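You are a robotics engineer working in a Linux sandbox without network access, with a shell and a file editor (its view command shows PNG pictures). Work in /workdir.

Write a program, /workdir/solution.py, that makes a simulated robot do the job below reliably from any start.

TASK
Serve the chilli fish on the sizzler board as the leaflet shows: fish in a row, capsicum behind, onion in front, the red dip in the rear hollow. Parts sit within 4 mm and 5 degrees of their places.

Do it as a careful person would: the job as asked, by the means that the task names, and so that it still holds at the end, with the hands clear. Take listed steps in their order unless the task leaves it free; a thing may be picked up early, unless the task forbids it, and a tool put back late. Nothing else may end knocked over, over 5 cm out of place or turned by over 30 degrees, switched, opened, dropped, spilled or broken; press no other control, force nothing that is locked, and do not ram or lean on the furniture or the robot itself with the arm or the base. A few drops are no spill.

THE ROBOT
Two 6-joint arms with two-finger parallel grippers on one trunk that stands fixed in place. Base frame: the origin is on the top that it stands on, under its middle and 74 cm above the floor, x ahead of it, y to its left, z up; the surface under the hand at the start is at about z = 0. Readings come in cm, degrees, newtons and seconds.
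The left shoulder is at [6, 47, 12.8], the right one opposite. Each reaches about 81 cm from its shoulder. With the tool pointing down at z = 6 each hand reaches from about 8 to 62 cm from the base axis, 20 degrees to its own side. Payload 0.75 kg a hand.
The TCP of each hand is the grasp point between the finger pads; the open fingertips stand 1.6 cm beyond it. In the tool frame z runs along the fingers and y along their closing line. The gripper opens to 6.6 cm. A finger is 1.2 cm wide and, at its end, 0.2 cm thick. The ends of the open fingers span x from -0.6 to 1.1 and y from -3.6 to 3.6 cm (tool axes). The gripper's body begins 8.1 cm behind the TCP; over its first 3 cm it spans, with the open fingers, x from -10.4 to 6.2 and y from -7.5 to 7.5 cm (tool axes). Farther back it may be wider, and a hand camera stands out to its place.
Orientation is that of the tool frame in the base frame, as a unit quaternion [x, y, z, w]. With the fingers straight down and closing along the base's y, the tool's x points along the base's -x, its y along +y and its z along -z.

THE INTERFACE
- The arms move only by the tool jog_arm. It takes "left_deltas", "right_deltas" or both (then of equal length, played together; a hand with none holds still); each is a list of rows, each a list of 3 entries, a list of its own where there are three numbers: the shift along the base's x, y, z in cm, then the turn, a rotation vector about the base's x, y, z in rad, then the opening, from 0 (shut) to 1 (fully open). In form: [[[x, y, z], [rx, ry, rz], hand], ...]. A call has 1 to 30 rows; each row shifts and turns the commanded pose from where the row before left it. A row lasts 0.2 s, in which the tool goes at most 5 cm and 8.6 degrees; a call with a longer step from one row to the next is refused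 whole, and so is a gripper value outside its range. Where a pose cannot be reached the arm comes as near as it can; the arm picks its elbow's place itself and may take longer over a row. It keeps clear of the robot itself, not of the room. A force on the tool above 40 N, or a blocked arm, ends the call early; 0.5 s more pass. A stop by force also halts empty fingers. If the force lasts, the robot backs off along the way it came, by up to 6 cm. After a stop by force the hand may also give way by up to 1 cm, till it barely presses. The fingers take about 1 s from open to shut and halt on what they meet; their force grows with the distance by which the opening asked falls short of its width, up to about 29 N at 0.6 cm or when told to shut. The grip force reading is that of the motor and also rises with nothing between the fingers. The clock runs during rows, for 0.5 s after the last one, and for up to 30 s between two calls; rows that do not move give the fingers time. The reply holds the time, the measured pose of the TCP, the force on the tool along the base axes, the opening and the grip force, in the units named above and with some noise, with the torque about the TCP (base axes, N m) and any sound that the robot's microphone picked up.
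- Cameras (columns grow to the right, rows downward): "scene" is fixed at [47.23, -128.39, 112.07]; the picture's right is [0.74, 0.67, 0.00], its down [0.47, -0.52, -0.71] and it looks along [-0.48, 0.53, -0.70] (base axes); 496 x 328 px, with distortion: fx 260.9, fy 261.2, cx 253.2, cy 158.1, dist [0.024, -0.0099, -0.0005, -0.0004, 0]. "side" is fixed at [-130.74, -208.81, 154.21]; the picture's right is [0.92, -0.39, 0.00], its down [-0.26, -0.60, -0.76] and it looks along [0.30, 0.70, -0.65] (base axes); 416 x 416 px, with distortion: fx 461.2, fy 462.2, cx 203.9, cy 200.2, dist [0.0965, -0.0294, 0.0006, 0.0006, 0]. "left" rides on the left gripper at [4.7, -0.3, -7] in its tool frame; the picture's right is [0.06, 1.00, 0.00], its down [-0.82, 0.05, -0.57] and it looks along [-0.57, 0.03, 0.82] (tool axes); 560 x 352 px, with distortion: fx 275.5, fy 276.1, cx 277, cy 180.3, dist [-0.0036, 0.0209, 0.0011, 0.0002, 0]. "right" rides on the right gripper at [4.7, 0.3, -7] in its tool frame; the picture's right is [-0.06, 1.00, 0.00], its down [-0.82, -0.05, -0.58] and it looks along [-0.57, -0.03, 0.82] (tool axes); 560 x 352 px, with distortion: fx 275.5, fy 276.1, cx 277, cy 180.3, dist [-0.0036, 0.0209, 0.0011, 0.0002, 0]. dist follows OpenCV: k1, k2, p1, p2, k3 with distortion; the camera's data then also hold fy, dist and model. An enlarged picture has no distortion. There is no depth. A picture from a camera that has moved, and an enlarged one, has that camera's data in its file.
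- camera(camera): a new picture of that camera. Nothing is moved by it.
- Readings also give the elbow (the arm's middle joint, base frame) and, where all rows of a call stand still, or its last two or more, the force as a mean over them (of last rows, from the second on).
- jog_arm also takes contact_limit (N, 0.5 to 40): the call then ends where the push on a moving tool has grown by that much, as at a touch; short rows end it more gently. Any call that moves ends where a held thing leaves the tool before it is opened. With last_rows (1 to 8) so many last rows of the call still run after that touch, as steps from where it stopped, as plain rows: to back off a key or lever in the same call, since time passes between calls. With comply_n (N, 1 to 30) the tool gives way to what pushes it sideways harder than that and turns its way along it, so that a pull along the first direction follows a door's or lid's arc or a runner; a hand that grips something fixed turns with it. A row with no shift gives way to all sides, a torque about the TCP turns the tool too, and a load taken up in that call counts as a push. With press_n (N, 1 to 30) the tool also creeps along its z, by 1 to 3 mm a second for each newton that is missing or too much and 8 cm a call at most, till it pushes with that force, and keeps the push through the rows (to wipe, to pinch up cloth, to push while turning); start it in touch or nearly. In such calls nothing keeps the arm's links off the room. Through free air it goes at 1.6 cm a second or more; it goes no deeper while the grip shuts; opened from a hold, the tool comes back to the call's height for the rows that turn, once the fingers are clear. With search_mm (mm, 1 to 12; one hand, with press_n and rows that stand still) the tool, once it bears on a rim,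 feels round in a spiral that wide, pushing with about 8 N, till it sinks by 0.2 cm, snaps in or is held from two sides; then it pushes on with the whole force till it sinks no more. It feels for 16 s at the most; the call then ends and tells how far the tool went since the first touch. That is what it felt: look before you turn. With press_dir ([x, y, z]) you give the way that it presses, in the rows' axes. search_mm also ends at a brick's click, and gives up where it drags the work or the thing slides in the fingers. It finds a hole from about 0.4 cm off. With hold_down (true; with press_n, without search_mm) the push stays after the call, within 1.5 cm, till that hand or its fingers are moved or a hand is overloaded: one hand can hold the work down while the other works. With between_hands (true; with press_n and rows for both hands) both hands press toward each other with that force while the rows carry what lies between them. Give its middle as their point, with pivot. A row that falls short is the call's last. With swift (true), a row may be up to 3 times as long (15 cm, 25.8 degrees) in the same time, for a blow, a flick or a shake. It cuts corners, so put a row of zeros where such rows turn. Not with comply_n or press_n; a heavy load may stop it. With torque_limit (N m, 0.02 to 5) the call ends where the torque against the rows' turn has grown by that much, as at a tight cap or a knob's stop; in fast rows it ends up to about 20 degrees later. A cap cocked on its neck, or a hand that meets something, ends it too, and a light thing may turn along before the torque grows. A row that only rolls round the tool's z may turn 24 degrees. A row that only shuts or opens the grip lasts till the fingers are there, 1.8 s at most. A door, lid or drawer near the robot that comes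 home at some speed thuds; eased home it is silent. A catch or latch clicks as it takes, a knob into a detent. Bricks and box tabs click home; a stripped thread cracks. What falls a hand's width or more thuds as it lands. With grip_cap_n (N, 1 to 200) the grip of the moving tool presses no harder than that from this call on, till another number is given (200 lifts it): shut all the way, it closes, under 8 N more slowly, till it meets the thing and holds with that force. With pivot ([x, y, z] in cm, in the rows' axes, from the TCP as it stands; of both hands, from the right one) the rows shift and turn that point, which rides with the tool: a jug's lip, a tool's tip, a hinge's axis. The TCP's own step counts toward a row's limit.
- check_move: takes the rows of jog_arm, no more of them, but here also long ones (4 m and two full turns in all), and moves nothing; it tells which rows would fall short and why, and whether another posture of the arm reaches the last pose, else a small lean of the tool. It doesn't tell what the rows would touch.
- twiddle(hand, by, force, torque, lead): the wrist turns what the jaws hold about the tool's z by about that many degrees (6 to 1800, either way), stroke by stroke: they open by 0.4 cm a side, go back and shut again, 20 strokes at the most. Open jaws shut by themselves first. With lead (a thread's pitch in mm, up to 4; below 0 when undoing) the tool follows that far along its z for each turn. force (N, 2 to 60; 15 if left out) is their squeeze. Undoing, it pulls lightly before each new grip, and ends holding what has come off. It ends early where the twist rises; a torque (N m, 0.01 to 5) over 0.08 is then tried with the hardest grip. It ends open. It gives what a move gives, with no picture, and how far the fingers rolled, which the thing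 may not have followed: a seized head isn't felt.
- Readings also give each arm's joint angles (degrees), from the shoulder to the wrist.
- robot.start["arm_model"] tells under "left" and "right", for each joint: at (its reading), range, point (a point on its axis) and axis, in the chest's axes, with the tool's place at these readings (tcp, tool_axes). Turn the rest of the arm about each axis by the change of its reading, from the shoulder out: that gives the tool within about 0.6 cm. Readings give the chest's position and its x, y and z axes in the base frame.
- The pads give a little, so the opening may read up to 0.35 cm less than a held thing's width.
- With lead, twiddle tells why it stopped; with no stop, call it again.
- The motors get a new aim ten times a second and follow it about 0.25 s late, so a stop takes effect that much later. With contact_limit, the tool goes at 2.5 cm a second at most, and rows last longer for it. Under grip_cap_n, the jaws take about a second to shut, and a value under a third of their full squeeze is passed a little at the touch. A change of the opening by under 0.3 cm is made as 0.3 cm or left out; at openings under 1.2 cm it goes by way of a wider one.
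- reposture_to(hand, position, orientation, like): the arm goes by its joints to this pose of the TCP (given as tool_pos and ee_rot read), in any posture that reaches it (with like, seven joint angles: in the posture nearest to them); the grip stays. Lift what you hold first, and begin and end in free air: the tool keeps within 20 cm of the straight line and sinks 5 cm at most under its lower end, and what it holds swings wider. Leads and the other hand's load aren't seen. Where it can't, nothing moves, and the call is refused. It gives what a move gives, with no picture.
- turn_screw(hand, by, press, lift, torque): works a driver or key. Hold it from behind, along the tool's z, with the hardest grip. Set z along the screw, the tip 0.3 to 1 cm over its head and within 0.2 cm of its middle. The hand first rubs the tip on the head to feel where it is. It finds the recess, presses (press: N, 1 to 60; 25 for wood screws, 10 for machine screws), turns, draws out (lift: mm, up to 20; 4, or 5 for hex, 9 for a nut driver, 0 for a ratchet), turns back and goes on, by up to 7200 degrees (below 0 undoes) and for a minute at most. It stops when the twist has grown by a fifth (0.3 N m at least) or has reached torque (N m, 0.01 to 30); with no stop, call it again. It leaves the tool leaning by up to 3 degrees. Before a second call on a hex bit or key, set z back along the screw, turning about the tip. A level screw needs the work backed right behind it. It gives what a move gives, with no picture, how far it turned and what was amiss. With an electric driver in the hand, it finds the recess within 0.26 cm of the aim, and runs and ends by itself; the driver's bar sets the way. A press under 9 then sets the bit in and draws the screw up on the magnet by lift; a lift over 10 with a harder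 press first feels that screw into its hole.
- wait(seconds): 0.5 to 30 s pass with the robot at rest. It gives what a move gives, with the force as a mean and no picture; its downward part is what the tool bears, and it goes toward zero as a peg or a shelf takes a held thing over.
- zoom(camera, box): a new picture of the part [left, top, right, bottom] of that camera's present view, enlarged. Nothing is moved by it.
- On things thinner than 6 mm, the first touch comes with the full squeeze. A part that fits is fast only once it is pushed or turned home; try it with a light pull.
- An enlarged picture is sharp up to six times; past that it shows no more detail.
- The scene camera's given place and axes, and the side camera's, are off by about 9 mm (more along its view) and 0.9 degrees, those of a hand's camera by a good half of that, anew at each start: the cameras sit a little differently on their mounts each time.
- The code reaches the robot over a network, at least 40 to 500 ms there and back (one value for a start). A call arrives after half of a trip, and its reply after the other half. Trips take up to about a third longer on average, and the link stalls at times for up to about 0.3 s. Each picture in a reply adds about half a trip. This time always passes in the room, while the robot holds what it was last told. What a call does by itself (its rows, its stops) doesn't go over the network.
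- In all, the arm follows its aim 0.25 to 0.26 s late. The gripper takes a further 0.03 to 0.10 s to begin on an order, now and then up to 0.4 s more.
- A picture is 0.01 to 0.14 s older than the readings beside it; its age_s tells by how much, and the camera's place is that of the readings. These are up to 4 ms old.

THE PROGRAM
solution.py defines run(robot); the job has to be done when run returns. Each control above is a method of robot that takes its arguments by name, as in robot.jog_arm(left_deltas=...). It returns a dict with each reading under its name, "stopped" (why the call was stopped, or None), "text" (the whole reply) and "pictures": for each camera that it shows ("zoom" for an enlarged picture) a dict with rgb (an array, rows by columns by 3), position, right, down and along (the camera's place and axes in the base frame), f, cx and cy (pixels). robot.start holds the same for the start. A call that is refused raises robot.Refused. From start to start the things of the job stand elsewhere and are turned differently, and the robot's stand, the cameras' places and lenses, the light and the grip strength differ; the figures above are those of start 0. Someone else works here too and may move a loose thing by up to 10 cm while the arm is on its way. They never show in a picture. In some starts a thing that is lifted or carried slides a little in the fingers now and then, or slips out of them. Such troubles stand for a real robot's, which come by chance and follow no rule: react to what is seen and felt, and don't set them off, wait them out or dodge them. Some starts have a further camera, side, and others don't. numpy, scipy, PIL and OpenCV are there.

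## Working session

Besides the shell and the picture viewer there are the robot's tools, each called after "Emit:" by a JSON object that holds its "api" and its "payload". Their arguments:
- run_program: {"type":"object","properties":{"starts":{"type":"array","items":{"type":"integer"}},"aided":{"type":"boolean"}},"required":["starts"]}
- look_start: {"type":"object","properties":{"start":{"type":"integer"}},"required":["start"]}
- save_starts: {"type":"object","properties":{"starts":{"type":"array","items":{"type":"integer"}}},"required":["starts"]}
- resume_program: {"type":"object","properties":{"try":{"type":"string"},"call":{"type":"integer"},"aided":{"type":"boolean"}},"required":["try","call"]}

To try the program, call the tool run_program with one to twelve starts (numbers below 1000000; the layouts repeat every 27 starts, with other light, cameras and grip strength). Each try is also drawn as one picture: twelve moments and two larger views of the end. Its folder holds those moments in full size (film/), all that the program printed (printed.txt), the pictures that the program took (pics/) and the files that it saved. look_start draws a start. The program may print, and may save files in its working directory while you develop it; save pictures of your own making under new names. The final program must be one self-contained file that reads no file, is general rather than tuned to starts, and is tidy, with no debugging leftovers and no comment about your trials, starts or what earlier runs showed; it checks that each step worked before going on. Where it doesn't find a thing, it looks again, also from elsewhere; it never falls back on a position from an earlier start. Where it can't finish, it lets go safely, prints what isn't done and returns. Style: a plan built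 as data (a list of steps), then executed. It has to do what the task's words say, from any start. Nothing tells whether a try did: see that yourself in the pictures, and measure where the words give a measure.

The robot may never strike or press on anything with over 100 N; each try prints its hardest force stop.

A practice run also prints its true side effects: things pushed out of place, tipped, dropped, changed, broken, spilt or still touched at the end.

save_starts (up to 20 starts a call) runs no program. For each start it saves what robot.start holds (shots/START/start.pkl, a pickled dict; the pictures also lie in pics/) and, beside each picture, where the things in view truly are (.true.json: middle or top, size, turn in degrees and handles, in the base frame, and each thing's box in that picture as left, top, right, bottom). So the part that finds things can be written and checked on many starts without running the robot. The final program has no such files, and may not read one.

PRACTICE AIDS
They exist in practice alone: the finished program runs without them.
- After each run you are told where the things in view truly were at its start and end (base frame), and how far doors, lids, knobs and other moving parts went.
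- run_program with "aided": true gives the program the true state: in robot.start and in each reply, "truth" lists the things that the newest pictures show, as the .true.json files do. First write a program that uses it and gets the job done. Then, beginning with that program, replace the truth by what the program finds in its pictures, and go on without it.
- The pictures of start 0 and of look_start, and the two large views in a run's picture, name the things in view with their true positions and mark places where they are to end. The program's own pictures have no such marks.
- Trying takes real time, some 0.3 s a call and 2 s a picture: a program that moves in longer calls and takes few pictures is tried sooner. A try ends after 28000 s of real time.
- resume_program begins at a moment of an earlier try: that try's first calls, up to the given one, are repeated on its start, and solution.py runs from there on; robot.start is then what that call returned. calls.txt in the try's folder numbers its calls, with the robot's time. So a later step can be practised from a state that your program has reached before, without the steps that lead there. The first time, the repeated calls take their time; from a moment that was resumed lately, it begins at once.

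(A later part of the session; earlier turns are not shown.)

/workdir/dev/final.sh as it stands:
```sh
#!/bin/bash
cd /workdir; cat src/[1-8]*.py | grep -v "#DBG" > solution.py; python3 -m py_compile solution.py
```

```bash
cd /workdir && dev/final.sh && wc solution.py && grep -nE "note\(|DBG|truth|truly|open\(\"|pickle|verdict|np\.load|\.json" solution.py; sed -n 1,520p solution.py
```

```text
  2003  12346 100573 solution.py
import collections
import contextlib
import copy
import itertools

import cv2
import numpy as np
from scipy import ndimage
from scipy.spatial.transform import Rotation


# ------------------------------------------------------------------ geometry
# Poses are 4 x 4 matrices in cm; yaws are in degrees.

UP = np.array([0.0, 0.0, 1.0])
DOWN = np.diag([-1.0, 1.0, -1.0])


def turn(rotvec):
    return cv2.Rodrigues(np.asarray(rotvec, float))[0]


def rotvec_of(matrix):
    return Rotation.from_matrix(matrix[:3, :3]).as_rotvec()


def pose(position=(0, 0, 0), rotation=np.eye(3)):
    result = np.eye(4)
    result[:3, :3], result[:3, 3] = rotation, position
    return result


def flat(x=0.0, y=0.0, z=0.0, yaw=0.0):
    """The pose of something that stands level."""
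    return pose((x, y, z), turn(UP * np.radians(yaw)))


def inverse(frame):
    return pose(-frame[:3, :3].T @ frame[:3, 3], frame[:3, :3].T)


def place(frame, points):
    return np.asarray(points, float) @ frame[:3, :3].T + frame[:3, 3]


def moved(frames, shift):
    result = np.array(frames)
    result[..., :3, 3] += shift
    return result


def offset(frame, goal):
    """Shift and rotation vector from one pose to another, along the base axes."""
    return np.r_[goal[:3, 3] - frame[:3, 3], cv2.Rodrigues(goal[:3, :3] @ frame[:3, :3].T)[0].ravel()]


def apart(first, second):
    """The level distance between two poses."""
    return np.linalg.norm(first[:2, 3] - second[:2, 3])


def shifted(frame, step):
    """A pose moved by a shift and a rotation vector about its origin, both along the base axes."""
    return pose(frame[:3, 3] + step[:3], turn(step[3:]) @ frame[:3, :3])


def yaw_of(frame):
    return np.degrees(np.arctan2(frame[1, 0] - frame[0, 1], frame[0, 0] + frame[1, 1]))


def tilt_of(frame):
    return np.degrees(np.arccos(np.clip(frame[2, 2], -1, 1)))


def levelled(frame, pivot):
    """A pose set level by turning it about one of its points."""
    return flat(*place(frame, pivot), yaw_of(frame)) @ pose(-np.asarray(pivot, float))


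def wrap(angle, period=360.0):
    return (angle + period / 2) % period - period / 2


def twist(first, second):
    """By how many degrees two poses are turned against each other."""
    return abs(wrap(yaw_of(first) - yaw_of(second)))


def unit(vectors):
    return vectors / (np.linalg.norm(vectors, axis=-1, keepdims=True) + 1e-12)


def at_height(points, z):
    return np.c_[points, np.zeros(len(points)) + z]


def tool_pose(position, yaw=0.0, lean=0.0):
    """Fingers down, the camera looking toward yaw; lean tips the fingers that way."""
    return pose(position, turn(UP * np.radians(yaw)) @ turn([0, -np.radians(lean), 0]) @ DOWN)


# ------------------------------------------------------------------ the arms

JOINTS = [0, 1, 3, 4, 5, 6]
FULL_GAP = 6.6
FULL_SPAN = 59.3
FULL_TURN = 75.3
FULL_PITCH = 119.0
STILL = [[0, 0, 0], [0, 0, 0]]


class Trouble(Exception):
    """A step did not work; the message says why."""


def camera_pose(picture):
    axes = np.transpose([picture["right"], picture["down"], picture["along"]])
    return pose(picture["position"], Rotation.from_matrix(axes).as_matrix())


class Arm:
    """One arm. Its pose follows from the readings, the calibrated joint bias and the drift seen on the spot."""

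    def __init__(self, robot, side):
        self.robot, self.side = robot, side
        self.sign = 1 if side == "left" else -1
        model = robot.start["arm_model"][side]
        chest = np.array(robot.start["chest position"], float)
        self.rest = np.radians(model["at"])[JOINTS]
        self.range = np.radians(model["range"])[JOINTS]
        self.points = np.array(model["point"])[JOINTS] + chest
        self.axes = unit(np.array(model["axis"], float)[JOINTS])
        self.tool = pose(model["tcp"] + chest, Rotation.from_matrix(np.transpose(model["tool_axes"])).as_matrix())
        self.shoulder = self.points[1]
        self.upper, self.fore, self.hand = np.linalg.norm(
            np.diff([*self.points[[1, 2, 4]], self.tool[:3, 3]], axis=0), axis=1)
        self.bias = np.zeros(6)
        self.drift = np.eye(4)
        self.slack = np.zeros(6)
        self.grip = 1.0
        self.read(robot.start)
        self.given_mount = inverse(self.pose) @ camera_pose(robot.start["pictures"][side])
        self.mount = self.given_mount

    def forward(self, q):
        """The tool's pose, and a point and the axis of each joint."""
        frame, points, axes = np.eye(4), [], []
        for point, axis, angle in zip(self.points, self.axes, q - self.rest):
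            points.append(frame[:3, :3] @ point + frame[:3, 3])
            axes.append(frame[:3, :3] @ axis)
            rotation = turn(axis * angle)
            frame = frame @ pose(point - rotation @ point, rotation)
        return frame @ self.tool, np.array(points), np.array(axes)

    def solve(self, goal, q):
        """Joint angles for a pose, and whether they reach it within the joints' limits."""
        q = np.array(q, float)
        for _ in range(40):
            frame, points, axes = self.forward(q)
            error = offset(frame, goal) * [1, 1, 1, 20, 20, 20]
            if np.abs(error).max() < 1e-3:
                break
            jacobian = np.vstack([np.cross(axes, frame[:3, 3] - points).T, 20 * axes.T])
            step = np.linalg.solve(jacobian.T @ jacobian + 0.05 * np.eye(6), jacobian.T @ error)
            q += step * min(1, 0.3 / np.abs(step).max())
        return q, np.minimum(q - self.range[:, 0], self.range[:, 1] - q).min() > 0.01 and np.abs(error).max() < 0.03

    def behind(self, tools, distance):
        """The point that lies so far up the hand, seen from the shoulder."""
        return tools[..., :3, 3] - distance * tools[..., :3, 2] - self.shoulder

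    def wrist(self, tools):
        """For poses: how far the wrist is from the shoulder, and by how many degrees it is bent and rolled."""
        wrist = self.behind(tools, self.hand)
        span = np.linalg.norm(wrist, axis=-1, keepdims=True)
        bend = np.arccos(np.clip((span ** 2 + self.fore ** 2 - self.upper ** 2) / (2 * span * self.fore), -1, 1))
        slope = np.arcsin(wrist[..., 2:] / span) - bend
        forearm = np.concatenate([unit(wrist[..., :2]) * np.cos(slope), np.sin(slope)], -1)
        x, y, z = np.moveaxis((forearm[..., None] * tools[..., :3, :3]).sum(-2), -1, 0)
        return span[..., 0], np.degrees(np.arccos(np.clip(z, -1, 1))), np.degrees(np.arctan2(-y, -x))

    def overturn(self, tools):
        """By how many degrees poses would turn the shoulder too far inward."""
        return -self.sign * self.bearing(tools, self.hand) - np.degrees(self.bias[0]) - FULL_TURN

    def strain(self, tools):
        """How near poses are to the edge of the reach: 0 well inside, 1 at the edge, infinite beyond."""
        span, pitch, roll = self.wrist(tools)
        near = 15.9 + 2.7 * np.minimum(1, 2 * np.abs(np.sin(np.radians(roll))))
        body = np.linalg.norm(self.behind(tools, 9)[..., :2], axis=-1)
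        worst = 1 + np.max([(span - FULL_SPAN) / 5, (pitch - FULL_PITCH) / 14, (20 - pitch) / 15,
                            (np.abs(roll) - 160) / 20, (near - body) / 3, self.overturn(tools) / 8], axis=0)
        return np.where(worst > 1, np.inf, np.maximum(worst, 0) ** 2)

    def drawn_in(self, tool):
        """A pose moved toward the shoulder, away from it or round it till the arm reaches it. A load shortens it."""
        back = self.sign * np.radians(max(self.overturn(tool), 0)) * np.cross(UP, self.behind(tool, self.hand))
        steps = np.arange(-400, 201) / 20
        tools = moved([tool] * len(steps), back + steps[:, None] * unit(self.behind(tool, 9) * [1, 1, 0]))
        span, pitch, _ = self.wrist(tools)
        body = np.linalg.norm(self.behind(tools, 9)[:, :2], axis=1)
        excess = [10 * (span + (self.grip == 0) - FULL_SPAN), 10 * (18.6 - body), 1.5 * (pitch - FULL_PITCH - 2)]
        return tools[(np.maximum(excess, 0).sum(0) + np.abs(steps)).argmin()]

    def bearing(self, tools, distance=0):
        x, y, _ = np.moveaxis(self.behind(tools, distance), -1, 0)
        return np.degrees(np.arctan2(y, x))

    def way(self, goal, step):
        """Poses along the straight way to a pose, turning the way round that the wrist can."""
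        ends = self.pose, goal
        rough = [self.bearing(tool, self.hand) + self.wrist(tool)[2] for tool in ends]
        yaws = [yaw + wrap(yaw_of(tool @ pose(rotation=DOWN)) - yaw) for tool, yaw in zip(ends, rough)]
        leans = [rotvec_of(inverse(tool_pose(UP, yaw)) @ tool) for tool, yaw in zip(ends, yaws)]
        rolls = [yaw - self.bearing(tool) for tool, yaw in zip(ends, yaws)]
        spots = [tool[:3, 3] for tool in ends]
        angle = abs(yaws[1] - yaws[0]) + np.degrees(np.linalg.norm(leans[1] - leans[0]))
        count = int(np.ceil(max(np.linalg.norm(spots[1] - spots[0]) / step, angle / min(6.0, 3 * step), 1)))
        tools = []
        for share in np.arange(count + 1) / count:
            spot, roll, lean = (a + share * (b - a) for a, b in (spots, rolls, leans))
            tools.append(tool_pose(spot, roll + self.bearing(pose(spot))) @ pose(rotation=turn(lean)))
        return tools

    def read(self, reply):
        side = self.side
        read = pose(reply[side + "_tool_pos"], Rotation.from_quat(reply[side + "_ee_rot"]).as_matrix())
        self.reading = self.solve(read, np.radians(reply[side + "_joint angles"])[JOINTS])[0]
        self.gap = reply[side + "_finger_gap"]
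        self.force = np.array(reply[side + "_contact_force"])
        self.reply = reply

    @property
    def pose(self):
        return self.drift @ self.forward(self.reading + self.bias)[0]

    def send(self, rows, **options):
        reply = self.robot.jog_arm(**{self.side + "_deltas": rows}, **options)
        self.read(reply)
        return reply["stopped"]

    def dead_band(self, q):
        """By how much the command leads each joint in the middle of its dead band, and half that band's width."""
        reach = np.hypot(*(self.forward(q)[1][4] - self.shoulder)[:2])
        return (np.radians([0, -0.1 - 0.025 * reach, -0.45, 0, 0, 0]),
                np.radians([0.09, 0.18 + 0.02 * reach, 0.31, 0.03, 0.06, 0.07]))

    def follow(self, tools, rest=1):
        """Passes through poses, leading each joint by its friction, then stands still for some rows."""
        before, slack, run, rows = self.reading, self.slack, np.zeros(6), []
        sag, band = self.dead_band(before)
        aim = self.forward(before + sag + slack * band)[0]
        for tool in tools:
            q, reached = self.solve(inverse(self.drift) @ tool, before + self.bias)
            if not reached:
                raise Trouble("a pose is out of the %s arm's reach" % self.side)
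            q -= self.bias
            push = np.clip((q - before) / np.radians(0.08), -1, 1)
            slack = slack + np.abs(push) * (np.sign(push) - slack)
            run = np.where(run * push > -1e-9, run, 0) + q - before
            sag, band = self.dead_band(q)
            step = offset(aim, self.forward(q + sag + slack * band)[0])
            pieces = int(max(np.linalg.norm(step[:3]) / 4.8, np.linalg.norm(step[3:]) / 0.145)) + 1
            rows += [[list(step[:3] / pieces), list(step[3:] / pieces), self.grip]] * pieces
            aim, before = shifted(aim, step), q
        rows += [STILL + [self.grip]] * rest
        for first in range(0, len(rows), 30):
            stopped = self.send(rows[first:first + 30])
            if stopped:
                self.slack = np.ones(6) * [0, 1, 1, 0, 0, 0]
                raise Trouble("the %s arm was stopped (%s)" % (self.side, stopped))
        excess = self.reading - before
        run = np.degrees(run + excess)
        dragged = (run * slack > 0.15) | (np.abs(run) > 1)
        self.slack = np.where(dragged, np.sign(run), np.clip(slack - excess / band, -1, 1))

    def eased(self, goal):
        """A goal without a last small lift, which the shoulder's friction would spoil."""
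        rise = goal[2, 3] - self.pose[2, 3]
        return moved(goal, -rise * UP) if 0 < rise < 0.3 else goal

    def miss(self, goal):
        return np.abs(offset(self.pose, self.eased(goal)) * [1, 1, 1, 6, 6, 6]).max()

    def go(self, goal, step=3.0, within=1.0, tries=3, press=np.inf):
        """Moves straight to a pose, by step cm a row, and tries again till it is within so many cm or presses down."""
        for _ in range(tries):
            self.follow(self.way(self.eased(goal), step)[1:], 1 if within > 0.3 else 4)
            if self.miss(goal) < within or self.force[2] > press:
                break
        if self.miss(goal) > within + 1.2:
            raise Trouble("the %s hand does not get where it should" % self.side)

    def glide(self, goal, step):
        """Moves straight toward a pose, as far as the arm reaches."""
        self.follow([self.drawn_in(tool) for tool in self.way(goal, step)[1:]])

    def set_gap(self, gap, **options):
        self.grip = float(np.clip(gap / FULL_GAP, 0, 1))
        self.send([STILL + [self.grip]] * 3, **options)

    def open(self):
        if self.grip < 1:
            self.set_gap(FULL_GAP)

    def look(self):
        return View(self.robot.camera(camera=self.side)["pictures"][self.side], self)


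# ------------------------------------------------------------------ pictures

# One shut finger in the tool frame: up its outer edge, the tip's corners, up its inner edge.
FINGER = np.array([[1.595, 1.715, -2.027], [0.916, 0.1, 1.473], [0.916, 0, 1.473],
                   [-0.073, 0, 1.473], [-2.318, 0.626, -4.527]])
KNUCKLE = np.array([[2.3, 0.15, -3.85], [2.3, 9.0, -3.85], [0.5, 9.0, -5.5], [0.5, 0.15, -5.5]])


def finger_points(points, gap, side):
    return (points + [0, gap / 2, 0]) * [1, side, 1]


def ramp(values, low, high):
    return np.clip((values - low) / (high - low), 0, 1)


def sample(image, pixels, outside=None):
    options = {"mode": "nearest"} if outside is None else {"cval": outside}
    return ndimage.map_coordinates(image, [pixels[..., 1], pixels[..., 0]], np.float32, order=1, **options)


class View:
    """A hand camera's picture without distortion, with the camera's place and colour maps."""

    def __init__(self, picture, arm):
        self.arm, self.gap = arm, arm.gap
        self.focal, self.centre = picture["f"], np.array([picture["cx"], picture["cy"]])
        lens, ideal = (np.array([[self.focal, 0, self.centre[0]], [0, fy, self.centre[1]], [0, 0, 1]])
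                       for fy in (picture.get("fy", self.focal), self.focal))
        self.size = picture["rgb"].shape[1::-1]
        maps = cv2.initUndistortRectifyMap(lens, np.array(picture.get("dist", [0] * 5), float), None, ideal,
                                           self.size, cv2.CV_32FC1)
        rgb = np.ascontiguousarray(picture["rgb"])
        self.pixels = cv2.remap(rgb, *maps, cv2.INTER_LINEAR, borderMode=cv2.BORDER_REPLICATE)
        self.reading = arm.solve(camera_pose(picture) @ inverse(arm.given_mount), arm.reading)[0]
        self.maps = {}
        self.update()

    def update(self):
        """Takes up the arm's present calibration and drift."""
        self.tool = self.arm.drift @ self.arm.forward(self.reading + self.arm.bias)[0]
        self.frame = self.tool @ self.arm.mount
        mask = np.zeros(self.size[::-1], np.uint8)
        for side in (1, -1):
            edge = self.project(place(self.tool, finger_points(FINGER, self.gap, side)))
            outline = [edge[1] + 9 * (edge[0] - edge[1]), *edge[1:4], edge[3] + 9 * (edge[4] - edge[3])]
            cv2.fillPoly(mask, [np.int32(outline)], 1)
            cv2.fillPoly(mask, [np.int32(self.project(place(self.tool, finger_points(KNUCKLE, self.gap, side))))], 1)
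        self.hidden = cv2.dilate(mask, np.ones((7, 7), np.uint8))

    @property
    def eye(self):
        return self.frame[:3, 3]

    def local(self, points):
        return (points - self.eye) @ self.frame[:3, :3]

    def project(self, points):
        local = self.local(points)
        return local[..., :2] / np.maximum(local[..., 2:], 0.5) * self.focal + self.centre

    def sees(self, points):
        return sample(self.hidden, self.project(points), 1) < 0.5

    def slope(self, points, normals):
        """How fast the pixels of points move along their normals as the points move."""
        local = self.local(points)
        depth = np.maximum(local[:, 2:], 0.5)
        rates = np.c_[normals, -(normals * local[:, :2]).sum(1, keepdims=True) / depth] * self.focal / depth
        return rates @ self.frame[:3, :3].T

    def normals(self, points, tangents):
        """Unit vectors in the picture across an edge: outward, for an outline that runs anticlockwise."""
        along = unit(self.project(points + 0.01 * tangents) - self.project(points))
        return np.c_[-along[:, 1], along[:, 0]]

    def colour(self, name):
        if name not in self.maps:
            self.maps = {name: np.float32(COLOURS[name](Tones(self)))}
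        return self.maps[name]


class Tones:
    """The ratios of a view's colours, which do not change with brightness."""

    def __init__(self, view):
        self.rgb, self.hidden = cv2.GaussianBlur(np.float32(view.pixels), (0, 0), 0.8), view.hidden
        self.scale = view.focal / max(view.eye[2], 1)           # pixels to a cm on the table
        red, green, blue = cv2.split(np.log(self.rgb + 8))
        self.warm = red - blue                                  # follows the colour of the light
        self.pink = red - green + 0.6 * (blue - green)          # hardly depends on it
        self.yellow = green - blue
        self.light = green


def wood_map(tones):
    """Warmer than the table top, which is what the palest part of a picture shows. Thin shadows do not count."""
    lit = (tones.hidden < 0.5) & (tones.light > np.log(50)) & (tones.light < np.log(245)) & (np.abs(tones.pink) < 0.2)
    pale = np.clip(np.percentile(tones.warm[lit], 12), 0.1, 0.5) if lit.sum() > 500 else 0.3
    field = 1.5 * ramp(tones.warm, pale, pale + 0.8) * ramp(tones.pink, -0.3, -0.15)
    return cv2.morphologyEx(np.float32(field), cv2.MORPH_OPEN, disc(2 * min(round(0.2 * tones.scale), 5) + 1))


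def disc(size):
    return cv2.getStructuringElement(cv2.MORPH_ELLIPSE, (size, size))


def closed(field, size=9):
    """Fills the streaks that highlights cut into a colour."""
    return cv2.morphologyEx(field, cv2.MORPH_CLOSE, disc(size))


def hue_map(tones, weights, low):
    """A weighted sum of red, green and blue, as a share of the most that is near."""
    field = tones.rgb @ np.float32(weights)
    most = cv2.blur(cv2.dilate(field, np.ones((31, 31), np.uint8)), (31, 31))
    return closed(ramp(field / np.maximum(most, 15), low, 0.85))


def deep_map(field):
    """Much lower than what lies round it."""
    return ramp(closed(field, 61) - field, 0.4, 0.8)


def steel_map(tones):
    """Darker than the table top, and less warm than wood."""
    return -1.2 * ramp(tones.warm, 0.45, 1.05) - np.log(tones.rgb[..., 0] + 8)


def grey_map(tones):
    """Less red than wood, whether it shines or not; a thin, bright rim counts most."""
    rim = cv2.morphologyEx(np.log(tones.rgb[..., 2] + 8), cv2.MORPH_TOPHAT, disc(7))
    grey = -3 * np.clip(tones.pink, -0.05, 0.3) - 1.2 * ramp(tones.warm, 0.3, 1.05)
    return grey + 0.8 * rim - 0.25 * np.log(tones.rgb[..., 0] + 8)


def tray_map(tones):
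    """Less warm than what lies round it."""
    warm = np.clip(tones.warm, -0.1, 0.6)
    return ramp(cv2.GaussianBlur(warm, (0, 0), 12) - cv2.GaussianBlur(warm, (0, 0), 1.5), -0.025, 0.025)


def onion_map(tones):
    """More purple than the picture at large, as both the skin and the pale flesh are."""
    lit = ramp(tones.rgb[..., 0], 45, 65) * (tones.hidden < 0.5)
    purple = cv2.GaussianBlur(0.6 * tones.pink - 0.44 * tones.yellow, (0, 0), 1.0)
    ground = np.clip(np.percentile(purple[lit > 0.5], 75), -0.08, 0.05) if (lit > 0.5).sum() > 500 else 0.0
    flesh = ramp(purple - ground, 0.02, 0.12) * lit * ramp(-tones.yellow, -0.3, -0.2)
    return closed(np.maximum(flesh, ramp(tones.pink, 0.35, 0.5) * ramp(-tones.yellow, -0.05, 0.05)), 5)


def band(values, low, high, soft=0.05):
    return ramp(values, low - soft, low + soft) * ramp(-values, -high - soft, -high + soft)


COLOURS = {
    # Maps that fall off sharply at a thing's edge.
    "wood": wood_map,
    "pale": lambda tones: ramp(-cv2.GaussianBlur(tones.warm, (0, 0), 1), -0.65, 0) * 5,
    "dark": lambda tones: ramp(-tones.rgb.max(2), -140, 0) * 1.5,
    "red": lambda tones: hue_map(tones, (1, -1.6, 0.6), -0.1),
    "crimson": lambda tones: hue_map(tones, (1, -2.2, 1.2), -0.1),
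    "purple": lambda tones: hue_map(tones, (0.6, -1.4, 0.8), 0.1),
    "green": lambda tones: hue_map(tones, (-1, 1, 0), 0.1),
    "bright red": lambda tones: ramp(tones.pink, 0.5, 0.95),
    "flesh": lambda tones: closed(tones.yellow, 7) * 2,
    "pith": lambda tones: np.log(tones.rgb[..., 2] + 8) * 1.5,
    "leaf": lambda tones: ramp(tones.rgb[..., 1], 0, 200) * 1.5 * ramp(-tones.pink, -0.15, 0.0),
    "steel": steel_map,
    "grey": grey_map,
    "light": lambda tones: tones.light,
    # Maps that tell the kinds of things apart.
    "is wood": lambda tones: ramp(wood_map(tones), 0, 0.85),
    "is tray": tray_map,
    "is leaf": lambda tones: band(tones.pink, -0.7, -0.08, 0.03),
    "is fish": lambda tones: closed(ramp(tones.pink, 0.25, 0.35) * ramp(tones.yellow, 0.0, 0.1), 5),
    "is capsicum": lambda tones: closed(ramp(-tones.pink, 0.23, 0.42), 5),
    "is onion": onion_map,
    "is chilli": lambda tones: ramp(tones.pink, 0.7, 0.85) * ramp(tones.yellow, 0.0, 0.1),
    "is soy": lambda tones: deep_map(tones.light) * band(tones.pink, 0.1, 0.45),
    "is lime": lambda tones: closed(band(tones.pink, -1.0, -0.12, 0.03), 5),
    "is handle": lambda tones: deep_map(-steel_map(tones)) * band(tones.pink, -0.15, 0.15),
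    "is cloth": lambda tones: ramp(tones.yellow, 0.6, 0.8) * band(tones.pink, -0.7, 0.2),
}


def find_edges(view, field, points, normals, reach, blocked=None):
    """Seeks where a map falls off along the normals. Gives which points are in view, which were found, and where."""
    pixels = view.project(points)
    steps = np.arange(-reach - 1, reach + 1.01, 0.5)
    lines = pixels[:, None] + steps[:, None] * normals[:, None]
    covered = sample(view.hidden if blocked is None else blocked, lines, 1) > 0.05
    fall = -np.gradient(sample(field, lines), axis=1) * 2
    fall[ndimage.maximum_filter1d(covered, 3, axis=1)] = 0
    best = (fall * (1 - 0.5 * np.abs(steps) / (reach + 1))).argmax(1)
    rows = np.arange(len(best))
    peak = fall[rows, best]
    weights = np.clip(fall - 0.5 * peak[:, None], 0, None) * (np.abs(steps - steps[best, None]) < 3)
    shift = (weights * steps).sum(1) / (weights.sum(1) + 1e-9)
    near_cover = ndimage.maximum_filter1d(covered, 7, axis=1)
    visible = ~near_cover[:, len(steps) // 2]
    found = (peak > 0.06) & ~near_cover[rows, best] & (best > 0) & (best < len(steps) - 1)
    return visible, found, pixels + shift[:, None] * normals


def robust_step(jacobian, errors, scale, prior_errors, prior_sigma):
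    """One Gauss-Newton step that discounts pixel errors beyond scale and keeps near a prior."""
    weights = 1 / (1 + (errors / scale) ** 2) / max(scale, 1.5) ** 2
    stiffness = 1 / np.asarray(prior_sigma, float) ** 2
    normal = jacobian.T @ (jacobian * weights[:, None]) + np.diag(stiffness)
    return -np.linalg.solve(normal, jacobian.T @ (weights * errors) + stiffness * prior_errors)
```

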